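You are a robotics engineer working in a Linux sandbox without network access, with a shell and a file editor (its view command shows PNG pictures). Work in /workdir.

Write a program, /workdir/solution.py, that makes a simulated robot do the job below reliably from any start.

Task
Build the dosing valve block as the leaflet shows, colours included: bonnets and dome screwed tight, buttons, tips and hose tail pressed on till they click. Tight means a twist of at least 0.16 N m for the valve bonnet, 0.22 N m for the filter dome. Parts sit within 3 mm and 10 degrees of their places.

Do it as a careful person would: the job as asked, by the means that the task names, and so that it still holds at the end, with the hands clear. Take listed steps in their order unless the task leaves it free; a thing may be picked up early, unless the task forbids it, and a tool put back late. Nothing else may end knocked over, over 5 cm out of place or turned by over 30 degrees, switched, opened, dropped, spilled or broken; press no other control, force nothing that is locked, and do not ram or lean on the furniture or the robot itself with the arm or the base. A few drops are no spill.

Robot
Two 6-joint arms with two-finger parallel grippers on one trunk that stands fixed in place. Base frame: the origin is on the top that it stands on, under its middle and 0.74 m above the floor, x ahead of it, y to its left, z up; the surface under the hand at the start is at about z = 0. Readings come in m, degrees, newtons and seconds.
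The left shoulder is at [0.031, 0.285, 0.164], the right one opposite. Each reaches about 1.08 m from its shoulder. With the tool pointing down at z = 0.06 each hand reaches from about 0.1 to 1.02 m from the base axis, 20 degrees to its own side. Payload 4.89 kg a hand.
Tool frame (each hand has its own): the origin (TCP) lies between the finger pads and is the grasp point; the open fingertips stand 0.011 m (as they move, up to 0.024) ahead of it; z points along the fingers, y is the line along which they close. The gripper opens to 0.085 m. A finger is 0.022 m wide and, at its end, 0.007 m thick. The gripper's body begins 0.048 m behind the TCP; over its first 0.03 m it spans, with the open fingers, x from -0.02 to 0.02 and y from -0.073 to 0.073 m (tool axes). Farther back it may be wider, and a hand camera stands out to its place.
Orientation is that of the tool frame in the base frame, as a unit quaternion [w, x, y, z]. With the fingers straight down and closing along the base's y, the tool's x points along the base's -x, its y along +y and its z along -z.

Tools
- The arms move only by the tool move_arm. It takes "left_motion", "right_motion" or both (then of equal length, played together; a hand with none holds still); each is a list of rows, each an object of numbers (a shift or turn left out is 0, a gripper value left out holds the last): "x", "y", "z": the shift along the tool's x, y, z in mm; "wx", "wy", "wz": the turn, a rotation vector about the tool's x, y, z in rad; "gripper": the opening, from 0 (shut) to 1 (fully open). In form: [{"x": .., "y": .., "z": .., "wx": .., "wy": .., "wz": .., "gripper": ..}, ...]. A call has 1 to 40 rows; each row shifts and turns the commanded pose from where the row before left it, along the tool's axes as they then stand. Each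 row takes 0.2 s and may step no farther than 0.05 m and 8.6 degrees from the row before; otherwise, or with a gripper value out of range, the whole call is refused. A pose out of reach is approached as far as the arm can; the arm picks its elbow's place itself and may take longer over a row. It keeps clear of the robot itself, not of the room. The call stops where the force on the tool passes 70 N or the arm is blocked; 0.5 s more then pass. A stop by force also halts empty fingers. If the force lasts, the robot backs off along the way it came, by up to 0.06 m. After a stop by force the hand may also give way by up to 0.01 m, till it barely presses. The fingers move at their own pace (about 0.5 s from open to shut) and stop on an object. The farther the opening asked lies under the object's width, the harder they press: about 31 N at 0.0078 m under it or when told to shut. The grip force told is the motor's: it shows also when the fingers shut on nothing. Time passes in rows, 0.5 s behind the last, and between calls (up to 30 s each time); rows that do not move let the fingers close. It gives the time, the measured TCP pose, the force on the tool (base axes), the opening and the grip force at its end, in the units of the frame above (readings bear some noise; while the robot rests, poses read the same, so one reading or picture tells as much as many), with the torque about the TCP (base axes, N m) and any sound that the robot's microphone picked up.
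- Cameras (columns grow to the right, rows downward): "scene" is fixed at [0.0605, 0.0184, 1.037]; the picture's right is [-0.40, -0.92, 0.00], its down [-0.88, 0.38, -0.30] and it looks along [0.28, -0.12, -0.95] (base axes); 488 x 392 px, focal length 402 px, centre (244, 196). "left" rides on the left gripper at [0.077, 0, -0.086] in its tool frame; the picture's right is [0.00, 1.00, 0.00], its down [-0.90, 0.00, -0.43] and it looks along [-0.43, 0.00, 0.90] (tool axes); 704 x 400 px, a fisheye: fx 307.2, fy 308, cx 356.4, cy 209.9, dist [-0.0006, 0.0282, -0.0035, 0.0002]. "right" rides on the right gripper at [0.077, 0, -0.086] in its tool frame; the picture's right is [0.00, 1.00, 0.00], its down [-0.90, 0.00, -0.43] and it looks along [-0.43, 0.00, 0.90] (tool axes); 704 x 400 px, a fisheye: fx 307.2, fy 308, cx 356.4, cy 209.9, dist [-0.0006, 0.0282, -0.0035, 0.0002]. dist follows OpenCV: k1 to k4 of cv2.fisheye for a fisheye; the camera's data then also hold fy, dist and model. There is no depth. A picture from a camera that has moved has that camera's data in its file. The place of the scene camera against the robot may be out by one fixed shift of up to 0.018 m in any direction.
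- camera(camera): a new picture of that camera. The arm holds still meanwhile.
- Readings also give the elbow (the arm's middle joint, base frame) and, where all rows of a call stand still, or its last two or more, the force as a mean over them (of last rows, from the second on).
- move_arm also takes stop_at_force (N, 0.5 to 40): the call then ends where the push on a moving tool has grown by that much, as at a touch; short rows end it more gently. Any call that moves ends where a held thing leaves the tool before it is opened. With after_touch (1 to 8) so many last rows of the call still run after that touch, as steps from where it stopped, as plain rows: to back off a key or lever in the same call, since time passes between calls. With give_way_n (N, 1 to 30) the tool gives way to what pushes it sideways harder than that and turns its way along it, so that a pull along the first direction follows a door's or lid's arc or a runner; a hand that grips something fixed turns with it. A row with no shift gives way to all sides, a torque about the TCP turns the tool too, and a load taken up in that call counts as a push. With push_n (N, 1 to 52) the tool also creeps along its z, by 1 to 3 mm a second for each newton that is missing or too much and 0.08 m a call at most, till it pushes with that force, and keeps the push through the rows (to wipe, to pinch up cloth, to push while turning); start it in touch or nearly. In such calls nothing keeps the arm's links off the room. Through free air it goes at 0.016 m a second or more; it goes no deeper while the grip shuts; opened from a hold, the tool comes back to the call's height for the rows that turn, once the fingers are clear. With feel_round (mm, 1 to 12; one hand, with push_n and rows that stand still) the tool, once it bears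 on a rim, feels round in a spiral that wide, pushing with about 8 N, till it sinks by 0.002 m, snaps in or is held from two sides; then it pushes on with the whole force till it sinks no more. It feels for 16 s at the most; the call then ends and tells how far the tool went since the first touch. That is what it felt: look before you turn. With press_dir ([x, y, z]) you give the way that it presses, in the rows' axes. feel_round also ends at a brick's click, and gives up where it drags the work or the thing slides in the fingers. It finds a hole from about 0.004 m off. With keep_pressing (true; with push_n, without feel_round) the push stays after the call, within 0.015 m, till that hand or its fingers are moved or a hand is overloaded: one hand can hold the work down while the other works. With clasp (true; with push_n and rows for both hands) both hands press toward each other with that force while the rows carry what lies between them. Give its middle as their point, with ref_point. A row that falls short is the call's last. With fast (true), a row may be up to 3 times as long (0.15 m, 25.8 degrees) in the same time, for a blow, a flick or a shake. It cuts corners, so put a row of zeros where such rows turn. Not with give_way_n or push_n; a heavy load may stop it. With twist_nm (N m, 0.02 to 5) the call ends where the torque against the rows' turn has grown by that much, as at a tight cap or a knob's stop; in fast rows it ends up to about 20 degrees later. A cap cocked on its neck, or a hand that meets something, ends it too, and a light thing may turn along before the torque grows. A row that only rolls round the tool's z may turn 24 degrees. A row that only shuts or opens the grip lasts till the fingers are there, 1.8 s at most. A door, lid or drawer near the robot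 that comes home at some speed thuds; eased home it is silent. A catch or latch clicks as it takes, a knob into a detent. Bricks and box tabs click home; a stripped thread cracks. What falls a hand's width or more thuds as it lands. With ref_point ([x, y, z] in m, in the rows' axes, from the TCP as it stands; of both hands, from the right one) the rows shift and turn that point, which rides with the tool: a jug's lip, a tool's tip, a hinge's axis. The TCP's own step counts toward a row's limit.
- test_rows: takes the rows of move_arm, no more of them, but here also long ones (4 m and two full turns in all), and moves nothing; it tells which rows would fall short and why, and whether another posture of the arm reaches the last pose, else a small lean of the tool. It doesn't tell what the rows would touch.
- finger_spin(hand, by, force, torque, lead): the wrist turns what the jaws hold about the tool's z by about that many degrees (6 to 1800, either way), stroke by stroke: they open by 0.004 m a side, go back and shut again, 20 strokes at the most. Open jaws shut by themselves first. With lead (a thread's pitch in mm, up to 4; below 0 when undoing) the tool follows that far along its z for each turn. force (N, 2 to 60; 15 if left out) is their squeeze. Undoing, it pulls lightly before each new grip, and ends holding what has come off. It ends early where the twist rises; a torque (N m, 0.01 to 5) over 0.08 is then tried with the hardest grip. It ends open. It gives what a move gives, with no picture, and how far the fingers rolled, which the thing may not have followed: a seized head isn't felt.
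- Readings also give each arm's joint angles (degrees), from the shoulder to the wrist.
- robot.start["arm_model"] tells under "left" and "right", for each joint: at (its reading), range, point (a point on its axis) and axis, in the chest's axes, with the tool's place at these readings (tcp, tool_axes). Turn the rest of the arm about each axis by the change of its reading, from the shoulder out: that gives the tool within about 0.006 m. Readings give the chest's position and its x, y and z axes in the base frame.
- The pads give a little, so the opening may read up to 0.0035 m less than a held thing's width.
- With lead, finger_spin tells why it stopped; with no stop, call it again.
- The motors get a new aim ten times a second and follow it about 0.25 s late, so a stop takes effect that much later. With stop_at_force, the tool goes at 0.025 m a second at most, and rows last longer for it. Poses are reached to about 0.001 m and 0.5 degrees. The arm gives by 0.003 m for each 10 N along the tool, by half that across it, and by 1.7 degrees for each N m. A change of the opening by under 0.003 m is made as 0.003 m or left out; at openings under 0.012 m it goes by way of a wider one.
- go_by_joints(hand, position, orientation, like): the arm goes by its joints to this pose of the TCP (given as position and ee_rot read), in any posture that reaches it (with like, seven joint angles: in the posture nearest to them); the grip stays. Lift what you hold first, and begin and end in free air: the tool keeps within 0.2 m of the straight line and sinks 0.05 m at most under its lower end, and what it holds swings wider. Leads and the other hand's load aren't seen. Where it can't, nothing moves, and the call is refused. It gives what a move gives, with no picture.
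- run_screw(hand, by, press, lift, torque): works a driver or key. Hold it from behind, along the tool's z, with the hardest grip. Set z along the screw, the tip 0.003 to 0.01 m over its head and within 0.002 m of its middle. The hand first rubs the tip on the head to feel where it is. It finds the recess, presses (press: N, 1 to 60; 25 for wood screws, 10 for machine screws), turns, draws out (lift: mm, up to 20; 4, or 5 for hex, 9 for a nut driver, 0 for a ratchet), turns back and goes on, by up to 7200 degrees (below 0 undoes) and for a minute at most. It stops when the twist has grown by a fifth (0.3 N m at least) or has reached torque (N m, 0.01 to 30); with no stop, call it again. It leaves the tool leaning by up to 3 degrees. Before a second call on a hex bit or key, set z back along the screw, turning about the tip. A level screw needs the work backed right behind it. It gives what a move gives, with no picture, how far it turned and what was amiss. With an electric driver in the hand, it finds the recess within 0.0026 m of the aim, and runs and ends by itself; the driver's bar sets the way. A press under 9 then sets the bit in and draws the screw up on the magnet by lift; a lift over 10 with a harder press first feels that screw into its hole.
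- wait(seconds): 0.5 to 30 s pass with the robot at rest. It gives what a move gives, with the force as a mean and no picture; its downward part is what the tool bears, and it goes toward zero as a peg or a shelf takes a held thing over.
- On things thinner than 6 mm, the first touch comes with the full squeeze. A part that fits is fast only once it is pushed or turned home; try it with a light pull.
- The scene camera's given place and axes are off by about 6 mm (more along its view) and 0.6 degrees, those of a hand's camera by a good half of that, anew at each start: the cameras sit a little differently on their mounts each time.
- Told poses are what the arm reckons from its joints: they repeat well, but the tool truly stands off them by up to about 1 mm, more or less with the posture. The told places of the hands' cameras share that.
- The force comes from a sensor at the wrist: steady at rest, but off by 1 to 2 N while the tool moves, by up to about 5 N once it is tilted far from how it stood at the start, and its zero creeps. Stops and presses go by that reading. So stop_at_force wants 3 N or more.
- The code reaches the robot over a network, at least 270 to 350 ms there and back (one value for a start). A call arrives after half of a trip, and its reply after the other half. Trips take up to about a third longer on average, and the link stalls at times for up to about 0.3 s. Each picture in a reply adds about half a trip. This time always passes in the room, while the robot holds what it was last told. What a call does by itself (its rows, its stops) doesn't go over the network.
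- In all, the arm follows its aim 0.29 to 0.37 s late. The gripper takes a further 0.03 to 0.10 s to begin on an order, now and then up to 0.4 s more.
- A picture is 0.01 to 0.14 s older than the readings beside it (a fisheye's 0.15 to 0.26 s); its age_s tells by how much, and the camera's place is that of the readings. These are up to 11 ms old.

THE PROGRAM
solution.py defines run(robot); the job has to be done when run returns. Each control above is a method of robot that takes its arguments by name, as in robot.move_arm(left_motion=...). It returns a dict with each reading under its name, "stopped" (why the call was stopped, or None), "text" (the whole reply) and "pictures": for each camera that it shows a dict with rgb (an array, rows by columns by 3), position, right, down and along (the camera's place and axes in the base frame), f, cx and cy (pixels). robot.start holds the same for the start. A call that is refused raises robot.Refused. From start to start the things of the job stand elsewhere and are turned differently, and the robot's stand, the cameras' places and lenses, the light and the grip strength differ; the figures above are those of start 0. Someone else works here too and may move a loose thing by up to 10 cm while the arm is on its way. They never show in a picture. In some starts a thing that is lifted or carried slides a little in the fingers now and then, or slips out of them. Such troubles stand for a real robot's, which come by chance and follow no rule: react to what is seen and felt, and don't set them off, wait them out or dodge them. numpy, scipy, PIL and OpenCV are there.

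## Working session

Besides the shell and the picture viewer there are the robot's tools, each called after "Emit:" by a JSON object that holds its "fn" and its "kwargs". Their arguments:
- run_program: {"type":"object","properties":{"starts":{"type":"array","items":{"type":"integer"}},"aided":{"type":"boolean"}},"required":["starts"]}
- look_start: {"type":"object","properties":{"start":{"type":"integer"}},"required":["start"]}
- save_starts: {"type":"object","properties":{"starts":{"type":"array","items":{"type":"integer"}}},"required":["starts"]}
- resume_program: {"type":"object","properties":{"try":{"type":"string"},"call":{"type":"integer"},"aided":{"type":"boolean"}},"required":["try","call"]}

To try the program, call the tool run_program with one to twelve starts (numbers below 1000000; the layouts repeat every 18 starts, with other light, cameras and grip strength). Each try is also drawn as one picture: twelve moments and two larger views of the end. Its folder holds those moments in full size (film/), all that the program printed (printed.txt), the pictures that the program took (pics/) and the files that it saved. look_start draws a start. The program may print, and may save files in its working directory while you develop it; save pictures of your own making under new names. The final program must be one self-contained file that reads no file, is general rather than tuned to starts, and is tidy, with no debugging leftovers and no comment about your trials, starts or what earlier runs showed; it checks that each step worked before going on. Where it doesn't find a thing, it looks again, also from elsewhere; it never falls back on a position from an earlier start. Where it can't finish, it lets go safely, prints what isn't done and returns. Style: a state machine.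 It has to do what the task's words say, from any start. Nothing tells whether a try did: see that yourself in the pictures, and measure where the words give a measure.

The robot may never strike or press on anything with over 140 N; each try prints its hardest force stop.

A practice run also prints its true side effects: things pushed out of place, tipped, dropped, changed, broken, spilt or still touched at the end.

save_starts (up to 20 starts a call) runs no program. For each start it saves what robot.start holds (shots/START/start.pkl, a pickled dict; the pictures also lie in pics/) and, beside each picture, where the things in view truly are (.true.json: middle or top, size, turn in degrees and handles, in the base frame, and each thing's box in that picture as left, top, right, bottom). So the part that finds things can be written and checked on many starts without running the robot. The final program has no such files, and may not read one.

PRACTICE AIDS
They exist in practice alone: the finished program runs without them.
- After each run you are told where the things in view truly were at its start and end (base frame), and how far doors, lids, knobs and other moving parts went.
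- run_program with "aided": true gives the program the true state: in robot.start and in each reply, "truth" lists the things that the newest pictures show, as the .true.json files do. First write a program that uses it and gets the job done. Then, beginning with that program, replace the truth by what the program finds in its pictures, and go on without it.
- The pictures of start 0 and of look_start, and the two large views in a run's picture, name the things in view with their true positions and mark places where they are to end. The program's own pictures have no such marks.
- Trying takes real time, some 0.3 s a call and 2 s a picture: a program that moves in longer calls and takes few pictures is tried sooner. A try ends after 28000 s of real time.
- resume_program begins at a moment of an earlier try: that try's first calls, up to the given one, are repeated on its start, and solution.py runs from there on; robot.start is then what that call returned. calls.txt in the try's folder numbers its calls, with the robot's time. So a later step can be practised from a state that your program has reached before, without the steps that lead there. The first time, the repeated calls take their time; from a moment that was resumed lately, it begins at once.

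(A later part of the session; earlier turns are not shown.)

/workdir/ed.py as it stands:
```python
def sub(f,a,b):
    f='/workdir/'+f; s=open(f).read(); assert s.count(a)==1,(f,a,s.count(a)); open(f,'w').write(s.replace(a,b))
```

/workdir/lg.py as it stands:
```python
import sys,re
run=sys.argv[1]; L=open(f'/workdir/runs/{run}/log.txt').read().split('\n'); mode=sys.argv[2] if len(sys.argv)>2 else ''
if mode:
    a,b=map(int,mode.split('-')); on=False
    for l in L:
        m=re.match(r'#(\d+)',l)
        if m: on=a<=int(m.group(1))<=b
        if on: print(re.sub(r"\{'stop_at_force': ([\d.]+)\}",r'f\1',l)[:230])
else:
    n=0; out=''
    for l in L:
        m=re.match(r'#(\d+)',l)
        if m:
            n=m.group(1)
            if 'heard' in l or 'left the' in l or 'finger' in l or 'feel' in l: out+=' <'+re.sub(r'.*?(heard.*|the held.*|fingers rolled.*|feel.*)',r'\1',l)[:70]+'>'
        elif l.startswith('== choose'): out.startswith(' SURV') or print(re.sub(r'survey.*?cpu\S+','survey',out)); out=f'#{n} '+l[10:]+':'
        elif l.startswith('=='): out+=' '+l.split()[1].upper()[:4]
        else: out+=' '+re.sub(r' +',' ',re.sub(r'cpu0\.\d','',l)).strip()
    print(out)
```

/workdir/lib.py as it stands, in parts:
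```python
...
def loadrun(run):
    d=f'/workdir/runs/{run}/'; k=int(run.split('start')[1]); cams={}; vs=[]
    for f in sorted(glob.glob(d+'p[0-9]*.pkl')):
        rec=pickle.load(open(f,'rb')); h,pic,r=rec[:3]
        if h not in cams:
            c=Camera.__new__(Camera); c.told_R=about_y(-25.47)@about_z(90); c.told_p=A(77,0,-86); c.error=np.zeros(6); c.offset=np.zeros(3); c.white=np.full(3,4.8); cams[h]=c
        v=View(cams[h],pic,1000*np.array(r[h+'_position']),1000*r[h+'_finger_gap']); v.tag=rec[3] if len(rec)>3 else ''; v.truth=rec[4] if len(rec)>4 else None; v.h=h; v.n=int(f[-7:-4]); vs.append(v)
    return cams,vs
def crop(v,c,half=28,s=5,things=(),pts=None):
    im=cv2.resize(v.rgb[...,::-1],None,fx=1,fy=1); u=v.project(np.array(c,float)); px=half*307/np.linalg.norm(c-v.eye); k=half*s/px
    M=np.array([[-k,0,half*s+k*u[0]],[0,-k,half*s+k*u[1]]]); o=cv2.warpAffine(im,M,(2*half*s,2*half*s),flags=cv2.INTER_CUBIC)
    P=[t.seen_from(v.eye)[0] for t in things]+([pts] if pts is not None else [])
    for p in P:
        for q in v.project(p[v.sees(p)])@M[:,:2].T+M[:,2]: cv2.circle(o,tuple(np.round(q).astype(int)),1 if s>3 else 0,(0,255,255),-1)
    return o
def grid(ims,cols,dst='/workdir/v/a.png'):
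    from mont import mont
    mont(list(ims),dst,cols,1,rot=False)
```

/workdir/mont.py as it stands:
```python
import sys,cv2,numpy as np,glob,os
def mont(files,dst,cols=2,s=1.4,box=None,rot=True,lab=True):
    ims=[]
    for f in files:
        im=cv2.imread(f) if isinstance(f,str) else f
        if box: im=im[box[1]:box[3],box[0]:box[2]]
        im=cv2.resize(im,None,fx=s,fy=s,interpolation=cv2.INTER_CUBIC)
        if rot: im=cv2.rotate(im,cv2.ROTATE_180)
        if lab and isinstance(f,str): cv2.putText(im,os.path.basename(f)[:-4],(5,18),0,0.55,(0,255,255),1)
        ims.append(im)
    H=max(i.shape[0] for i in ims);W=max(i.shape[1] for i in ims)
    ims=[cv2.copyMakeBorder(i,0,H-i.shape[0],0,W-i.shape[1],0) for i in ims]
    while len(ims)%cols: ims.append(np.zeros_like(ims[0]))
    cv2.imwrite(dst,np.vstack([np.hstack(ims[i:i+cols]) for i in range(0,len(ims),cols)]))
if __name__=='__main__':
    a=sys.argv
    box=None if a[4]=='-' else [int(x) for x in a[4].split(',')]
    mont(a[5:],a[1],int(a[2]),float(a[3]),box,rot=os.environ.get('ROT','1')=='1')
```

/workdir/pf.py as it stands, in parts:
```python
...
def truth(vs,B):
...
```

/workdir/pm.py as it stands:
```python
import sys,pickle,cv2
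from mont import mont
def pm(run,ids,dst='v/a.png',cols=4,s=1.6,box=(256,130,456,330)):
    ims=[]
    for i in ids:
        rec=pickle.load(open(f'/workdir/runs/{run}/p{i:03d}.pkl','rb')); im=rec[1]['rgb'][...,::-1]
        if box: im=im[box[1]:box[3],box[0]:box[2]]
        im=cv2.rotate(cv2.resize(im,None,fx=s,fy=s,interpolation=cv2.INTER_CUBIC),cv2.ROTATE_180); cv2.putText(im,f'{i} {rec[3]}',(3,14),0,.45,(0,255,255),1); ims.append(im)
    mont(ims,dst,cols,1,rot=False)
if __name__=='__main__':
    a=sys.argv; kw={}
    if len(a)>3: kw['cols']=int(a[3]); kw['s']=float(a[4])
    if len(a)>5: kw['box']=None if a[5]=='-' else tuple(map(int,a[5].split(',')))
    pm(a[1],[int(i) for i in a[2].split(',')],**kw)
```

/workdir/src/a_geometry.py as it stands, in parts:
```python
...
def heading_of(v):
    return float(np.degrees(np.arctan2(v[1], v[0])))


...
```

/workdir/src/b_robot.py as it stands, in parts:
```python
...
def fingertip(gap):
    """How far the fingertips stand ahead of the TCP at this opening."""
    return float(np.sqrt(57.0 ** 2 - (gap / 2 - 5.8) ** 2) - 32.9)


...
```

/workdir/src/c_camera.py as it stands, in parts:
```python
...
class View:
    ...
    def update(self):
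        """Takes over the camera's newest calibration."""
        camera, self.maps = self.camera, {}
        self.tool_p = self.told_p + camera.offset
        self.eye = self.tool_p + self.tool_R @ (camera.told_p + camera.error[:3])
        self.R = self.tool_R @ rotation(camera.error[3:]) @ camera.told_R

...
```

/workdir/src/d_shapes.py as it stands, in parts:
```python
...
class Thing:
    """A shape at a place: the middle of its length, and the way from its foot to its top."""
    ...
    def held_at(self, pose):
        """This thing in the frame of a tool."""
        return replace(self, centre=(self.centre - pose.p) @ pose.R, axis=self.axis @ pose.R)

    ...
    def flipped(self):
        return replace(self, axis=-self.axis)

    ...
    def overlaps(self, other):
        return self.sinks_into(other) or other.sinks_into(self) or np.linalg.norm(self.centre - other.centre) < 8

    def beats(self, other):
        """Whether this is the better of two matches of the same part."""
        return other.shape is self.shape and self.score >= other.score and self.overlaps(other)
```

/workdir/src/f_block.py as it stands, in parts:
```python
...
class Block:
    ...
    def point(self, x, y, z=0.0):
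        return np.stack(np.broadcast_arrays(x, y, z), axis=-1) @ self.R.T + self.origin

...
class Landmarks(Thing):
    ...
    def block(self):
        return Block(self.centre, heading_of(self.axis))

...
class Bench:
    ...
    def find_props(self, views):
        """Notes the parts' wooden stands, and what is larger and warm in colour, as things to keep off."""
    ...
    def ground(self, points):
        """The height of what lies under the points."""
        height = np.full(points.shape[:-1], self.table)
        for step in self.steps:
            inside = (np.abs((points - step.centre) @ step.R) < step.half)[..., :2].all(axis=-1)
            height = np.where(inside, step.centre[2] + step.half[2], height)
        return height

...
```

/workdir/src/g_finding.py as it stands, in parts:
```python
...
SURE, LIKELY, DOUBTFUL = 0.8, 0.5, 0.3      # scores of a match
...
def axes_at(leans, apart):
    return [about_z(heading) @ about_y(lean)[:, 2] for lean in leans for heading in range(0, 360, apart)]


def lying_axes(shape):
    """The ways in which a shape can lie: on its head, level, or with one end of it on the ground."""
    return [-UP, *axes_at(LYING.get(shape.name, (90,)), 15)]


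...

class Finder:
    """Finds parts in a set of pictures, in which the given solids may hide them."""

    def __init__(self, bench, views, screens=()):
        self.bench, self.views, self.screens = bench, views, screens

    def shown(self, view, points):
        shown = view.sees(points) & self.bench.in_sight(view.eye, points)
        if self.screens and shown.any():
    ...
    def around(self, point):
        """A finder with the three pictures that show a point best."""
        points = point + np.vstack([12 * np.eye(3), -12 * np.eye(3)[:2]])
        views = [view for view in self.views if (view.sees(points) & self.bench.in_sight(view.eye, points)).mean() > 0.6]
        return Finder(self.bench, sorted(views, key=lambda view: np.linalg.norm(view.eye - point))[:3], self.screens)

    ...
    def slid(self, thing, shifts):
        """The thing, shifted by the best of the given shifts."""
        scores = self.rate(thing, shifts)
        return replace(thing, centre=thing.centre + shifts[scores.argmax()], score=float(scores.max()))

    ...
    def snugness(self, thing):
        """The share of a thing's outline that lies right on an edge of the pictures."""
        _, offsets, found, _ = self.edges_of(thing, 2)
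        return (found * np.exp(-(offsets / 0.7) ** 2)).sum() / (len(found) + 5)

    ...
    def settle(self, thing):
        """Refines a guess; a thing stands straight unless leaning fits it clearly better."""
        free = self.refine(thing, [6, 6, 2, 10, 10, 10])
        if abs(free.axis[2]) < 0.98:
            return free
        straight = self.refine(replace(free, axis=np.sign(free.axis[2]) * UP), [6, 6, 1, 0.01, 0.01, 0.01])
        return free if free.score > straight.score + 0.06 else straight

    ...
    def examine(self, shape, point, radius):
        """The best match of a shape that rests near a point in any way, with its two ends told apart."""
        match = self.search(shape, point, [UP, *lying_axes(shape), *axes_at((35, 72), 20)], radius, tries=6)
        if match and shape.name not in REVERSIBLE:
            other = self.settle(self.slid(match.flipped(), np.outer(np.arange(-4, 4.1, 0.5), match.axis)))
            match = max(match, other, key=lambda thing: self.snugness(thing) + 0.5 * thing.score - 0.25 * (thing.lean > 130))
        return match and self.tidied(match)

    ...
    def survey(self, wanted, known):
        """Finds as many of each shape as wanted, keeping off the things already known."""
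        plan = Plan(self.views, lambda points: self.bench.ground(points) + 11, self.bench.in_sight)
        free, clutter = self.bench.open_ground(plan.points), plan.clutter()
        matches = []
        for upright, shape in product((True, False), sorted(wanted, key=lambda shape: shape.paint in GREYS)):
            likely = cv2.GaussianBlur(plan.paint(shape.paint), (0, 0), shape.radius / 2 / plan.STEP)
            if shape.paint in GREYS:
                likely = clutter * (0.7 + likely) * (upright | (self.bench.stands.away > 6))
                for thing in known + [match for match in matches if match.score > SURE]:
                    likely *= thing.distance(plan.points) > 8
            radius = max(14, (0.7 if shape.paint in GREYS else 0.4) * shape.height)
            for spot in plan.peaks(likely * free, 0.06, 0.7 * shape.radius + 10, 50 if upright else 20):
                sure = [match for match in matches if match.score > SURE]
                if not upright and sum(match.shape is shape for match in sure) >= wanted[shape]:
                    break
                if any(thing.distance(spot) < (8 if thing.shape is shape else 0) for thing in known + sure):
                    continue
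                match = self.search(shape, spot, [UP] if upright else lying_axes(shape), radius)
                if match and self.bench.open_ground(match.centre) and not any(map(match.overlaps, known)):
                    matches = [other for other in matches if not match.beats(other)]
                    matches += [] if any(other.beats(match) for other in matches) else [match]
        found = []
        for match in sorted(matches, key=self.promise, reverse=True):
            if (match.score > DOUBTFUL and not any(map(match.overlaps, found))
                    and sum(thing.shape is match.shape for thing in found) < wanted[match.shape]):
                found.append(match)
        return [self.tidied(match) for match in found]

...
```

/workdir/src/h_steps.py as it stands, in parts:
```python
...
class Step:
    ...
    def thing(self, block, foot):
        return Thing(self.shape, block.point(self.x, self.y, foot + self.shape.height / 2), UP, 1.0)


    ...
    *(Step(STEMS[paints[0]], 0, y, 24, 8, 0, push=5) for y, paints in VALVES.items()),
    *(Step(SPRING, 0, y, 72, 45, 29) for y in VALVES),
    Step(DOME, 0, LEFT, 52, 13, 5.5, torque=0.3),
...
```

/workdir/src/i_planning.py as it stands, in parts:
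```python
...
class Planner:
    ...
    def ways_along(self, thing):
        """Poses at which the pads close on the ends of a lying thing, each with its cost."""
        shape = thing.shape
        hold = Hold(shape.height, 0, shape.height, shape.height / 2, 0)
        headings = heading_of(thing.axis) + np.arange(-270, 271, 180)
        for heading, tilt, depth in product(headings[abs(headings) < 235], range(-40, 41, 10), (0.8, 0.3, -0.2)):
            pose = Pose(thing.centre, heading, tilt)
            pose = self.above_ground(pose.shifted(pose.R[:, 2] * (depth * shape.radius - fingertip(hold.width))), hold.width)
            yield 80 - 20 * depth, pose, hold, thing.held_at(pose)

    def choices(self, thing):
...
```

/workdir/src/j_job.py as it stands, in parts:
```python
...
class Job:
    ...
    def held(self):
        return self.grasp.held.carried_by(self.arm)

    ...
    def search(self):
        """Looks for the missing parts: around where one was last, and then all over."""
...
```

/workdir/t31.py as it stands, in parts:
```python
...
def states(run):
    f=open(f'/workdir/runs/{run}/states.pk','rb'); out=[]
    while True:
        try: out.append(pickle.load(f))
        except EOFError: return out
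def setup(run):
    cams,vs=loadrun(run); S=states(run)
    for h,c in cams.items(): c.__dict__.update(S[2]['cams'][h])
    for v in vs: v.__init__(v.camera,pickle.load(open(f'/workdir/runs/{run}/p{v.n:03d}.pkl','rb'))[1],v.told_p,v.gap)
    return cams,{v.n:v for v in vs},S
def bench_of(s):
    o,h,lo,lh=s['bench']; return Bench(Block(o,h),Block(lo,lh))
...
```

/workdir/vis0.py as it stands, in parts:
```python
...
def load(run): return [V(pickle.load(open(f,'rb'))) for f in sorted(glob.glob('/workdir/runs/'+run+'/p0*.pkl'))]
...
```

```bash
cd /workdir && export OMP_NUM_THREADS=1 OPENBLAS_NUM_THREADS=1 && python - <<'E'
from ed import sub
sub('src/i_planning.py','''            yield 80 - 20 * depth, pose, hold, thing.held_at(pose)
''','''            held = thing.held_at(pose)
            past = fingertip(hold.width) - held.centre[2]
            if past + shape.sections[[0, -1], 0].min() > 5 and abs(held.centre[0]) < 8:
                yield 80 - 20 * past / shape.radius, pose, hold, held
''')
E
ls runs | tr '\n' ' '
cat > t40.py <<'E'
from t31 import *
def first(run):
    cams,vs=loadrun(run); S=states(run); s=[s for s in S if s['bench']][0]
    for h,c in cams.items(): c.__dict__.update(s['cams'][h])
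    vs=[v for v in vs if v.n<=s['pic']][-22:]
    for v in vs: v.update()
    b=bench_of(s); sw=vs[:12]; b.find_props(sw); return b,sw,s
if __name__=='__main__':
  for run in sys.argv[1:]:
    b,sw,s=first(run); F=Finder(b,sw); out=[]
    for nm,p in(('domeplace',b.block.point(10,350,-23)),('bonnetplace',b.block.point(-60,-300,-23))):
        for sh in (DOME,BONNET):
            m=F.search(sh,p,[UP],30); out.append('%s:%s'%(sh.name,'-' if not m else '%.2f/%.2f z%.1f'%(m.score,F.around(p).snugness(m),m.at(0)[2]-b.ground(m.centre))))
        out.append('|')
    print(run,*out,flush=True)
E
python t40.py 008_start0 009_start{2,3,9} 012_start{4,5,6,7,8,10,11,12,14,15,16} $(ls runs | grep ^011) 2>&1 | tail -30
```

```text
002_start0 003_start0 003_start11 003_start9 004_start9 005_start1 006_start0 006_start1 006_start11 006_start15 006_start17 006_start2 006_start3 006_start4 006_start5 006_start6 006_start7 006_start9 007_start0 007_start1 007_start3 007_start4 007_start5 008_start0 008_start1 009_start10 009_start11 009_start12 009_start13 009_start14 009_start2 009_start3 009_start5 009_start6 009_start7 009_start8 009_start9 010_start10 010_start14 010_start5 010_start6 010_start8 011_start10 011_start11 011_start12 011_start14 011_start5 011_start6 011_start7 011_start8 012_start10 012_start11 012_start12 012_start13 012_start14 012_start15 012_start16 012_start4 012_start5 012_start6 012_start7 012_start8 013_start4 008_start0 dome:1.11/0.50 z-0.9 bonnet:0.49/0.36 z-1.2 | dome:- bonnet:1.22/0.70 z-0.5 |
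009_start2 dome:1.23/0.57 z-0.1 bonnet:0.56/0.33 z-0.4 | dome:- bonnet:1.21/0.61 z-0.7 |
009_start3 dome:1.21/0.58 z-0.4 bonnet:0.58/0.32 z1.7 | dome:- bonnet:1.23/0.62 z0.1 |
009_start9 dome:0.90/0.59 z-0.7 bonnet:0.60/0.31 z-0.8 | dome:- bonnet:1.14/0.53 z-0.1 |
012_start4 dome:0.97/0.60 z-0.4 bonnet:0.70/0.31 z0.5 | dome:- bonnet:1.24/0.65 z-0.7 |
012_start5 dome:1.15/0.49 z-0.5 bonnet:0.49/0.35 z-0.4 | dome:- bonnet:1.23/0.69 z-0.1 |
012_start6 dome:0.96/0.59 z-0.5 bonnet:0.54/0.37 z0.6 | dome:- bonnet:1.25/0.71 z-0.5 |
012_start7 dome:0.84/0.57 z-1.0 bonnet:0.77/0.42 z0.4 | dome:- bonnet:1.28/0.60 z-0.3 |
012_start8 dome:0.76/0.66 z0.2 bonnet:1.04/0.51 z3.0 | dome:- bonnet:1.28/0.67 z0.3 |
012_start10 dome:0.68/0.51 z-0.9 bonnet:0.70/0.33 z2.3 | dome:- bonnet:1.22/0.66 z-0.3 |
012_start11 dome:1.24/0.60 z-0.6 bonnet:0.57/0.36 z1.5 | dome:- bonnet:1.22/0.66 z-0.7 |
012_start12 dome:1.21/0.62 z-0.8 bonnet:0.55/0.40 z-0.2 | dome:- bonnet:1.17/0.57 z-0.3 |
012_start14 dome:1.16/0.52 z-0.7 bonnet:0.64/0.48 z-0.5 | dome:- bonnet:1.23/0.69 z-0.5 |
012_start15 dome:1.20/0.54 z-0.7 bonnet:0.52/0.31 z-0.8 | dome:- bonnet:1.24/0.70 z0.6 |
012_start16 dome:1.30/0.63 z-0.6 bonnet:0.57/0.33 z-0.3 | dome:- bonnet:1.17/0.54 z0.3 |
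011_start10 dome:0.83/0.55 z-0.8 bonnet:0.69/0.32 z2.0 | dome:- bonnet:1.24/0.60 z-0.2 |
011_start11 dome:1.24/0.59 z-0.4 bonnet:0.53/0.34 z0.5 | dome:- bonnet:1.24/0.68 z-0.6 |
011_start12 dome:1.21/0.57 z-1.0 bonnet:0.54/0.39 z-0.6 | dome:- bonnet:1.19/0.65 z0.3 |
011_start14 dome:1.12/0.52 z-0.9 bonnet:0.63/0.32 z0.1 | dome:- bonnet:1.22/0.74 z-1.3 |
011_start5 dome:1.16/0.58 z-0.3 bonnet:0.47/0.37 z-0.9 | dome:- bonnet:1.20/0.67 z0.2 |
011_start6 dome:0.82/0.54 z-0.7 bonnet:0.52/0.35 z0.5 | dome:- bonnet:1.21/0.58 z0.2 |
011_start7 dome:0.85/0.60 z-1.1 bonnet:0.84/0.38 z2.8 | dome:- bonnet:1.28/0.67 z-0.3 |
011_start8 dome:0.74/0.67 z-0.2 bonnet:0.98/0.47 z2.7 | dome:- bonnet:1.26/0.64 z0.2 |
```

```bash
cd /workdir && export OMP_NUM_THREADS=1 OPENBLAS_NUM_THREADS=1 && python - <<'E'
from ed import sub
sub('src/d_shapes.py','''

    def beats(self, other):
        """Whether this is the better of two matches of the same part."""
        return other.shape is self.shape and self.score >= other.score and self.overlaps(other)
''','\n')
sub('src/g_finding.py','''class Finder:''','''def beats(match, other):
    """Whether one of two matches of the same part is the better. The clear dome can pass for a bonnet."""
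    if match.shape is DOME and other.shape is BONNET:
        return match.score > DOUBTFUL and np.linalg.norm(match.centre - other.centre) < 8
    return other.shape is match.shape and match.score >= other.score and match.overlaps(other)


class Finder:''')
sub('src/g_finding.py','not match.beats(other)','not beats(match, other)')
sub('src/g_finding.py','any(other.beats(match) for','any(beats(other, match) for')
E
tail -c 200 src/d_shapes.py; for r in 008_start0 009_start{2,3,9} 012_start{4,5,6,7,8,10,11,12,14,15,16}; do python lg.py $r | grep "bonnet (" | grep -o "examine white bonnet[^n]*snug....." | cut -c22- | tr '\n' '|'; echo; done; grep -n "pic\|examine" runs/012_start11/log.txt | grep -B4 "examine white bonnet" | head -12 | cut -c1-150
```

```text
e(core)).min() < -2 or other.distance(core).min() < 0

    def overlaps(self, other):
        return self.sinks_into(other) or other.sinks_into(self) or np.linalg.norm(self.centre - other.centre) < 8
[348.2 214.7 29.6] l88.1 h30 s0.62 snug 0.18|[364.8 225.9 35.2] l0.0 h-125 s1.14 snug 0.59|
[597.6 164.8 19.7] l90.5 h-124 s1.06 snug 0.44|[471.6 246.2 28.7] l89.7 h-120 s1.17 snug 0.50|[464. 245.8 35.3] l0.0 h8 s1.06 snug 0.60|
[375.8 157.3 28.4] l90.2 h-70 s1.17 snug 0.47|[354.7 174.7 34.7] l0.0 h-8 s1.18 snug 0.55|
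[430.6 157.4 28.6] l89.8 h-85 s1.22 snug 0.53|[393.1 184.4 35.1] l0.0 h-22 s1.13 snug 0.56|
[553.1 308.6 19.5] l89.7 h-77 s1.06 snug 0.45|[473.9 344.9 34.6] l0.0 h26 s1.02 snug 0.58|
[552.3 173.2 19.7] l89.2 h-123 s1.07 snug 0.46|[472.2 246.7 28.6] l89.4 h-120 s1.12 snug 0.49|[462.3 241.6 28.6] l89.4 h-126 s1.11 snug 0.45|[472.8 244.8 35.5] l0.0 h45 s0.91 snug 0.56|
[445.5 98.9 29.2] l90.5 h-59 s1.08 snug 0.49|[394.6 184.9 36. ] l0.0 h-150 s1.13 snug 0.45|
[499.1 149.5 20.3] l91.1 h26 s0.94 snug 0.29|[424.4 244.9 28.9] l90.1 h30 s1.17 snug 0.42|[426. 255.4 35.5] l0.0 h109 s0.98 snug 0.57|
[455.7 244.2 28.5] l88.3 h-152 s1.02 snug 0.59|[352.6 285.2 35.7] l0.0 h-56 s1.17 snug 0.57|
[421.4 259.8 29.1] l91.0 h-133 s0.79 snug 0.28|[391.9 284. 35. ] l0.0 h90 s1.21 snug 0.55|
[382.6 171. 28.9] l90.2 h175 s0.78 snug 0.37|[354.8 184.3 35.1] l180.0 h-55 s1.24 snug 0.52|[368.5 191.9 35.1] l180.0 h-100 s1.27 snug 0.51|[367.8 193.7 35.1] l180.0 h-66 s1.26 snug 0.48|[366.1 193.9 28.9] l89.9 h-150 s1.15 snug 0.41|[345.6 184.1 35.2] l0.0 h47 s1.17 snug 0.55|
[538.3 198.3 19.6] l90.7 h49 s1.05 snug 0.48|[483.7 249.2 34.9] l0.0 h-42 s0.93 snug 0.54|
[427.7 105.5 29. ] l90.4 h-126 s1.07 snug 0.43|[394. 185.4 35.2] l0.0 h-10 s1.19 snug 0.56|
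[394.3 152.8 29.1] l90.2 h-42 s1.12 snug 0.44|[395. 185. 35.3] l0.0 h171 s1.11 snug 0.54|
[537.3 141. 20.3] l90.1 h47 s0.97 snug 0.27|[475.3 246.2 35.8] l0.0 h-49 s0.98 snug 0.52|
391:    examine None cpu1.7
396:#295 pic 65 9 inspect
398:#298 pic 66 9 inspect
400:#301 pic 67 9 inspect
401:    examine white bonnet [382.6 171.   28.9] l90.2 h175 s0.78 snug 0.37 n3 cpu3.0
--
408:== pick bonnet (middle) {'setback': 2}
415:#311 pic 69 9 aim
424:#318 pic 70 9 inspect
426:#321 pic 71 9 inspect
427:    examine white bonnet [354.8 184.3  35.1] l180.0 h-55 s1.24 snug 0.52 n2 cpu2.1
439:#334 pic 72 9 inspect
```

```bash
cd /workdir && export OMP_NUM_THREADS=1 OPENBLAS_NUM_THREADS=1 && cat > t41.py <<'E'
from t31 import *
import re
def inspections(run,name):
    cams,V,S=setup(run)
    for s,nx in zip(S,S[1:]):
        if s['state']=='inspect' and s['part'] and SHAPES[s['part'][0]].name==name:
            vs=[V[n] for n in range(s['pic']+1,nx['pic']+1)]; b=bench_of(s)
            scr=[Thing(SHAPES[i],c,a,sc) for i,c,a,sc in s['loose'] if sc>LIKELY]+[t.thing(b.block,t.home) for t in STEPS[:s['progress']]]
            i,c,a,sc=s['part']; yield Finder(b,vs,scr),Thing(SHAPES[i],c,a,sc),nx['part'] and Thing(SHAPES[nx['part'][0]],*nx['part'][1:])
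if __name__=='__main__':
  ims=[]
  for run in sys.argv[1:]:
    for F,old,new in inspections(run,'bonnet'):
        if not new or not 25<new.lean<155: continue
        other=F.settle(F.slid(new.flipped(),np.outer(np.arange(-4,4.1,.5),new.axis)))
        print(run,new.centre.round(),'s %.2f snug %.2f | flipped s %.2f snug %.2f'%(new.score,F.snugness(new),other.score,F.snugness(other)))
        if F.snugness(new)<.38: ims+=[crop(v,new.centre,45,3,[new]) for v in F.views]
  grid(ims,6)
E
python t41.py 008_start0 009_start{2,3,9} 012_start{4,5,6,7,8,10,11,12,14,15,16}
```

```text
008_start0 [348. 215.  30.] s 0.62 snug 0.18 | flipped s 0.50 snug 0.24
009_start2 [598. 165.  20.] s 1.06 snug 0.44 | flipped s 0.76 snug 0.44
009_start2 [472. 246.  29.] s 1.17 snug 0.50 | flipped s 0.83 snug 0.49
009_start3 [376. 157.  28.] s 1.17 snug 0.47 | flipped s 0.85 snug 0.50
009_start9 [431. 157.  29.] s 1.22 snug 0.53 | flipped s 0.88 snug 0.51
012_start4 [553. 309.  19.] s 1.06 snug 0.45 | flipped s 0.78 snug 0.39
012_start5 [552. 173.  20.] s 1.07 snug 0.46 | flipped s 0.80 snug 0.47
012_start5 [472. 247.  29.] s 1.12 snug 0.49 | flipped s 0.74 snug 0.37
012_start5 [462. 242.  29.] s 1.11 snug 0.45 | flipped s 0.90 snug 0.45
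012_start6 [446.  99.  29.] s 1.08 snug 0.49 | flipped s 0.78 snug 0.46
012_start7 [499. 149.  20.] s 0.94 snug 0.29 | flipped s 0.67 snug 0.37
012_start7 [424. 245.  29.] s 1.17 snug 0.42 | flipped s 0.85 snug 0.50
012_start8 [456. 244.  29.] s 1.02 snug 0.59 | flipped s 0.79 snug 0.46
012_start10 [421. 260.  29.] s 0.79 snug 0.28 | flipped s 0.69 snug 0.29
012_start11 [383. 171.  29.] s 0.78 snug 0.37 | flipped s 1.14 snug 0.52
012_start11 [366. 194.  29.] s 1.15 snug 0.41 | flipped s 0.80 snug 0.44
012_start12 [538. 198.  20.] s 1.05 snug 0.48 | flipped s 0.71 snug 0.37
012_start14 [428. 105.  29.] s 1.07 snug 0.43 | flipped s 0.76 snug 0.36
012_start15 [394. 153.  29.] s 1.12 snug 0.44 | flipped s 0.80 snug 0.45
012_start16 [537. 141.  20.] s 0.97 snug 0.27 | flipped s 0.74 snug 0.39
```

View /workdir/v/a.png

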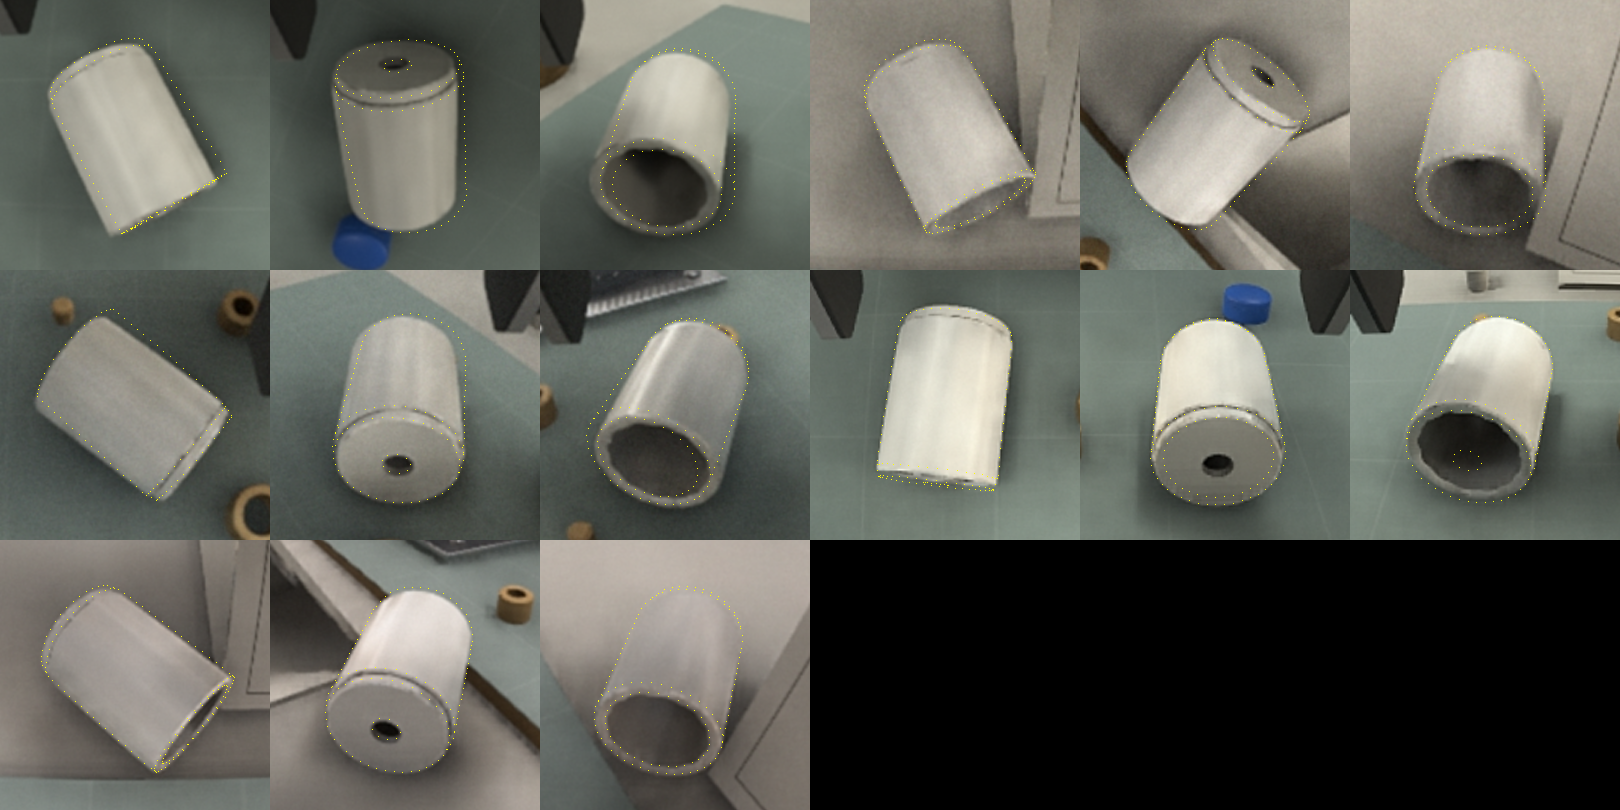

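```bash
cd /workdir && export OMP_NUM_THREADS=1 OPENBLAS_NUM_THREADS=1 && cat > t42.py <<'E'
from t41 import *
def D(F,t): return '%s h%.0f l%.0f s%.2f n%.2f'%(t.centre.round(1),heading_of(t.axis),t.lean,t.score,F.snugness(t))
for F,old,new in inspections('012_start11','bonnet'):
    if not new or not 25<new.lean<155: continue
    m=F.search(BONNET,old.centre,[UP,*lying_axes(BONNET),*axes_at((35,72),20)],30,tries=6); print('old',D(F,old))
    for k in range(4):
        print(D(F,m)); m=F.settle(F.slid(m.flipped(),np.outer(np.arange(-4,4.1,.5),m.axis)))
E
python t42.py
```

```text
old [381.6 146.   29. ] h-5 l90 s1.05 n0.12
[384.2 169.6  28.6] h-3 l90 s0.87 n0.35
[382.5 171.   28.4] h174 l90 s0.78 n0.42
[384.3 170.8  28.4] h-6 l90 s1.14 n0.53
[381.3 171.2  28.2] h174 l90 s0.86 n0.47
old [366.2 194.5  28.9] h-150 l90 s0.00 n0.31
[366.1 193.9  28. ] h-150 l90 s1.16 n0.55
[369.6 195.8  27.4] h30 l89 s0.85 n0.49
[366.2 193.9  27.8] h-150 l90 s1.13 n0.57
[369.6 195.8  27.3] h30 l89 s0.85 n0.49
```

```bash
cd /workdir && export OMP_NUM_THREADS=1 OPENBLAS_NUM_THREADS=1 && cat > t42.py <<'E'
from t41 import *
import collections
R=collections.defaultdict(list)
for run in sys.argv[1:]:
  for name in('tip','nozzle','filter','seat','stem','button','hose tail','dome'):
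    for F,old,new in inspections(run,name):
        if not new: continue
        m=F.settle(new); o=F.settle(F.slid(m.flipped(),np.outer(np.arange(-4,4.1,.5),m.axis)))
        R[name].append('%.0f:%+.2f/%+.2f'%(new.lean,m.score-o.score,F.snugness(m)-F.snugness(o)))
for k,v in R.items(): print(k,*v)
E
sed -i 's/^def inspections(run,name):/import functools\nsetup=functools.lru_cache(1)(setup)\ndef inspections(run,name):/' t41.py
python t42.py 008_start0 009_start{2,3,9} 012_start{4,5,6,7,8,10,11,12,14,15,16}
```

```text
tip 90:+0.16/+0.09 91:+0.07/+0.05 90:+0.10/+0.08 90:+0.09/+0.03 90:+0.02/+0.06 90:+0.03/+0.02 90:+0.09/+0.05 90:+0.07/+0.06 90:+0.13/+0.08 90:+0.09/+0.07 90:+0.22/+0.11 90:+0.06/+0.06 90:+0.11/+0.11 90:+0.09/+0.06 90:+0.13/+0.11 90:+0.09/+0.09 90:+0.06/+0.15 90:+0.20/+0.06 89:+0.12/+0.03 89:+0.15/+0.04 90:+0.15/+0.10 71:+0.10/+0.14 89:+0.19/+0.08 89:+0.15/+0.09 90:+0.20/+0.11 90:+0.15/+0.08 92:+0.10/+0.06 90:+0.07/+0.05 90:+0.15/+0.09 91:+0.16/+0.09 91:+0.13/+0.05 90:+0.18/+0.08 90:+0.20/+0.09 89:+0.17/+0.04 90:+0.20/+0.07 90:+0.17/+0.07 90:+0.08/+0.10 90:+0.08/+0.09
seat 0:-0.04/-0.06 37:-0.07/-0.05 0:-0.05/-0.03 0:-0.03/-0.03
dome 0:+1.17/+0.15 0:+1.14/+0.17 0:+1.20/+0.18 0:+1.28/+0.16 0:+1.21/+0.13 0:+1.21/+0.15 0:+1.21/+0.19 0:+1.24/+0.20 0:+1.21/+0.17 0:+1.17/+0.29
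hose tail 0:+0.62/+0.13 0:+0.59/+0.14 0:+0.60/+0.18 0:+0.56/+0.21 0:+0.59/+0.08 0:+0.58/+0.13 0:+0.45/+0.08 0:+0.51/+0.20 0:+0.65/+0.13 0:+0.64/+0.19
filter 0:-0.00/+0.01 0:-0.00/+0.01 0:+0.00/+0.01 0:+0.00/+0.00 0:+0.00/+0.02 0:+0.00/+0.04 90:+0.01/+0.02 90:+0.01/+0.02
nozzle 92:+0.75/+0.36 93:+0.86/+0.28 93:+0.79/+0.29
```

```bash
cd /workdir && export OMP_NUM_THREADS=1 OPENBLAS_NUM_THREADS=1 && python - <<'E'
from ed import sub
sub('src/g_finding.py','''            other = self.settle(self.slid(match.flipped(), np.outer(np.arange(-4, 4.1, 0.5), match.axis)))
            match = max(match, other, key=lambda thing: self.snugness(thing) + 0.5 * thing.score - 0.25 * (thing.lean > 130))
''','''            ways = [match]
            for _ in range(3):
                ways.append(self.settle(self.slid(ways[-1].flipped(), np.outer(np.arange(-4, 4.1, 0.5), match.axis))))
            match = max(ways, key=lambda way: self.snugness(way) + way.score - 0.3 * (way.lean > 130))
''')
E
cat > t42.py <<'E'
from t41 import *
ims=[]
for F,old,new in inspections('012_start11','filter'):
    print(new.centre,new.lean); ims+=[crop(v,new.centre,30,6) for v in F.views]
    for v in F.views[:1]: print([t for t in v.truth if 'filter' in json.dumps(t) and 'dome' not in json.dumps(t)] if isinstance(v.truth,list) else {k:[t for t in x if 'filter' in json.dumps(t)] for k,x in v.truth.items()})
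grid(ims,4)
E
python t42.py | cut -c1-500; ls runs/012_start11 | grep -v "^p[0-9]"
```

```text
[ 174.38 -165.87   10.3 ] 90.19721486848891
[{'name': 'inlet filter', 'centre': [0.173, -0.166, 0.01], 'size': [0.02, 0.02, 0.042], 'yaw': 91.0, 'tilt': 90, 'foot_top_z': [-0.002, 0.022]}]
[ 225.32 -165.59   19.47] 90.05985374327135
[{'name': 'inlet filter', 'centre': [0.224, -0.165, 0.019], 'size': [0.02, 0.02, 0.042], 'yaw': 60.0, 'tilt': 90, 'foot_top_z': [0.007, 0.031]}]
big0.npy
big1.npy
calls.txt
film
film.png
log.txt
pics
printed.txt
solution.py
states.pk
```

View /workdir/v/a.png

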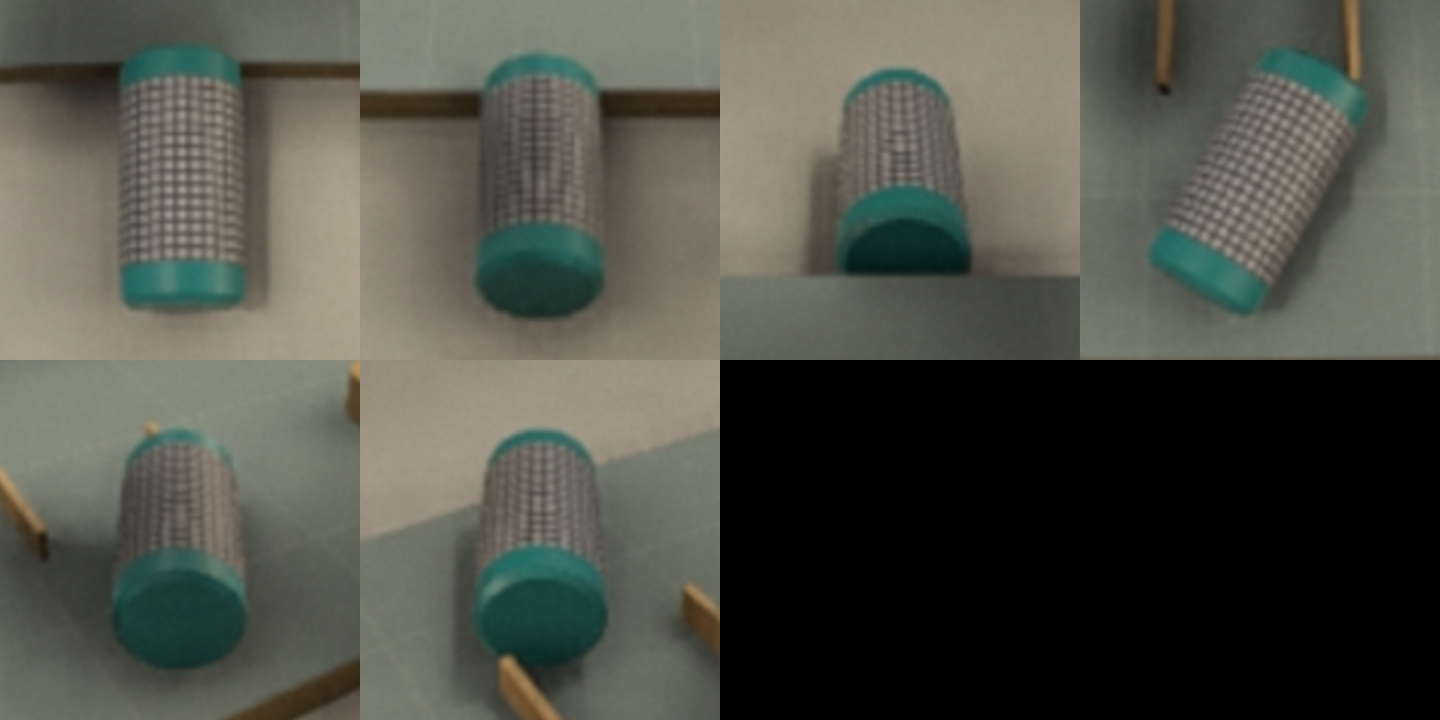

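```bash
cd /workdir && cat > t43.py <<'E'
import pickle,glob,sys
# last known truth of each thing that has a tilt
for run in sys.argv[1:]:
    last={}
    for f in sorted(glob.glob(f'/workdir/runs/{run}/p[0-9]*.pkl')):
        r=pickle.load(open(f,'rb'))
        for t in r[4] or []: last[t['name']]=t
    print(run,[(n,t['tilt']) for n,t in last.items() if t.get('tilt',0)>2])
E
python t43.py 008_start0 009_start{2,3,9} 012_start{4,5,6,7,8,10,11,12,14,15,16}; python - <<'E'
import pickle,glob
for f in sorted(glob.glob('/workdir/runs/012_start11/p[0-9]*.pkl'))[20:60:3]:
    r=pickle.load(open(f,'rb')); print(f[-7:-4],[(t['centre'],t.get('tilt'),t['yaw']) for t in r[4] if t['name']=='inlet filter'],end=';')
E
```

```text
008_start0 []
009_start2 []
009_start3 []
009_start9 []
012_start4 [('purple metering tip', 8)]
012_start5 []
012_start6 []
012_start7 []
012_start8 []
012_start10 [('purple metering tip', 3)]
012_start11 [('purple metering tip', 5)]
012_start12 []
012_start14 []
012_start15 []
012_start16 []
021 [([0.173, -0.166, 0.01], 90, 91.0)];024 [([0.173, -0.166, 0.01], 90, 91.0)];027 [([0.173, -0.166, 0.01], 90, 91.0)];030 [([0.173, -0.166, 0.01], 90, 91.0)];033 [([0.173, -0.166, 0.01], 90, 91.0)];036 [([0.225, -0.165, 0.041], 90, 60.0)];039 [([0.224, -0.165, 0.019], 90, 60.0)];042 [([0.425, -0.005, 0.074], 0, 36.0)];045 [([0.425, -0.005, 0.074], 0, 36.0)];048 [([0.425, -0.005, 0.074], 0, 36.0)];051 [([0.425, -0.005, 0.074], 0, 36.0)];054 [([0.425, -0.005, 0.074], 0, 36.0)];057 [([0.425, -0.005, 0.074], 0, 36.0)];060 [([0.425, -0.005, 0.074], 0, 36.0)];
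```

```bash
cd /workdir && export OMP_NUM_THREADS=1 OPENBLAS_NUM_THREADS=1 && sed -i 's/Step(SPRING, 0, y, 72, 45, 29)/Step(SPRING, 0, y, 72, 45, 30)/' src/h_steps.py && python - <<'E'
import pickle,glob
for run,ids in(('012_start5',range(72,83)),('012_start4',range(40,44))):
  for n in ids:
    r=pickle.load(open(f'/workdir/runs/{run}/p{n:03d}.pkl','rb')); print(n,r[3],[(t['name'][:8],[round(1000*c) for c in t['centre']],t.get('tilt')) for t in r[4] if t['name'].startswith('white') or 'bonnet' in t['name'] and t['centre'][1]>0])
E
grep -n "pic 78" -A14 runs/012_start5/log.txt | cut -c1-150; grep -n "pic 41" -B5 -A9 runs/012_start4/log.txt | cut -c1-150; python pm.py 012_start5 77,78,79,80 2 1.1 -
```

```text
72 10 inspect [('white no', [419, 206, 27], 0), ('valve bo', [462, 242, 29], 90)]
73 10 search [('white no', [419, 206, 27], 0), ('valve bo', [462, 242, 29], 90)]
74 10 search [('white no', [419, 206, 27], 0), ('valve bo', [462, 242, 29], 90)]
75 10 search [('white no', [419, 206, 27], 0), ('valve bo', [462, 242, 29], 90)]
76 10 inspect [('white no', [419, 206, 27], 0), ('valve bo', [462, 242, 29], 90)]
77 10 inspect [('white no', [419, 206, 27], 0), ('valve bo', [462, 242, 29], 90)]
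78 10 approach [('white no', [419, 206, 27], 0), ('valve bo', [462, 242, 29], 90)]
79 10 aim [('white no', [439, 192, 20], 93), ('valve bo', [473, 245, 56], 1)]
80 10 inspect [('white no', [439, 192, 20], 93), ('valve bo', [473, 245, 35], 0)]
81 10 inspect [('white no', [439, 192, 20], 93), ('valve bo', [473, 245, 35], 0)]
82 10 approach [('white no', [439, 192, 20], 93), ('valve bo', [473, 245, 35], 0)]
40 5 check [('white no', [426, 229, 27], 0), ('valve bo', [553, 309, 20], 90)]
41 6 approach [('white no', [426, 229, 27], 0), ('valve bo', [553, 309, 20], 90)]
42 6 aim [('white no', [449, 314, 20], 93), ('valve bo', [553, 309, 20], 90)]
43 6 check [('white no', [449, 314, 20], 93), ('valve bo', [553, 309, 20], 90)]
469:#347 pic 78 10 approach
470-    follow white bonnet [461.9 241.6  28.6] l89.4 h-126 s0.97 d[-0.4 -0.1 -0. ] snug 0.53 cpu0.1
471-== pick bonnet (right) {'setback': 2, 'search': 2}
472-#348 1972/899s move_a l [446.4 220.6  38.6] F [ 1.3 -1.8  2.1] Tz 0.31 g 51.1/0 {'stop_at_force': 4.5}  
473-#349 1978/901s move_a l [446.4 220.5  38.8] F [ 1.7 -1.8  2.1] Tz 0.33 g 38.9/34   
474-#350 1982/903s move_a l [446.5 220.6  83.4] F [ 1.4 -1.8  0.3] Tz 0.29 g 38.9/33   
475-== carry bonnet (right) {'setback': 2, 'search': 2}
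476-#352 1991/909s move_a l [478.1 253.8  82.9] F [ 0.  -0.6  0.7] Tz -0.01 g 38.9/34   
477-== aim bonnet (right) {'setback': 2, 'search': 2}
478-#353 pic 79 10 aim
479-    in_hand bonnet d[-0.9 -0.2  1.5] turn[ 0.1  0.3 -0.1] s1.03 snug 0.62 cpu0.1
480-== set_down bonnet (right) {'setback': 2, 'search': 2}
481-#354 1998/912s move_a l [478.4 253.9  66.6] F [0.3 0.  0.4] Tz -0.01 g 38.9/34 {'stop_at_force': 4.5}  
482-#355 2003/914s move_a l [478.5 253.9  62.6] F [ 0.4 -0.2  0.8] Tz 0.02 g 38.9/34 {'stop_at_force': 3.5} stopped in row 6 (left hand): TOUCH 
483-#356 2007/916s move_a l [478.5 253.9  62.6] F [-0.2 -0.2  0.3] Tz 0.02 g 47.5/0   
244-== plan spring (middle) 
245-     left [463.1 269.8  40.7] h-75 t0.0 open 26 > [424.9   5.  119.7] h0 t0.0  cpu0.2
246-== approach spring (middle) 
247-#174 846/376s move_a r [ 479.9 -499.8  360.3] F [-0.1  1.   0.6] Tz 0.02 g 85.2/0   
248-#176 853/382s move_a l [463.  270.1  86.5] F [0.  0.  0.8] Tz 0.01 g 26.4/0   
249:#178 pic 41 6 approach
250-    follow steel spring [462.9 268.9  18.6] l0.0 h164 s0.90 d[-0.2 -0.9  0. ] snug 0.39 cpu0.1
251-== pick spring (middle) 
252-#179 862/387s move_a l [463.7 269.9  42.1] F [0.4 0.3 0.6] Tz 0.00 g 26.4/0 {'stop_at_force': 4.5}  
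253-#180 864/389s move_a l [463.7 269.9  42. ] F [0.2 0.3 0.4] Tz -0.01 g 14.8/34   
254-#181 867/391s move_a l [462.8 270.   86.5] F [-0.1 -0.3 -0.6] Tz -0.01 g 14.8/34   
255-== carry spring (middle) 
256-#183 874/396s move_a l [423.9   5.5 170. ] F [0.9 0.4 0.6] Tz -0.01 g 14.8/34   
257-== aim spring (middle) 
258-#184 pic 42 6 aim
```

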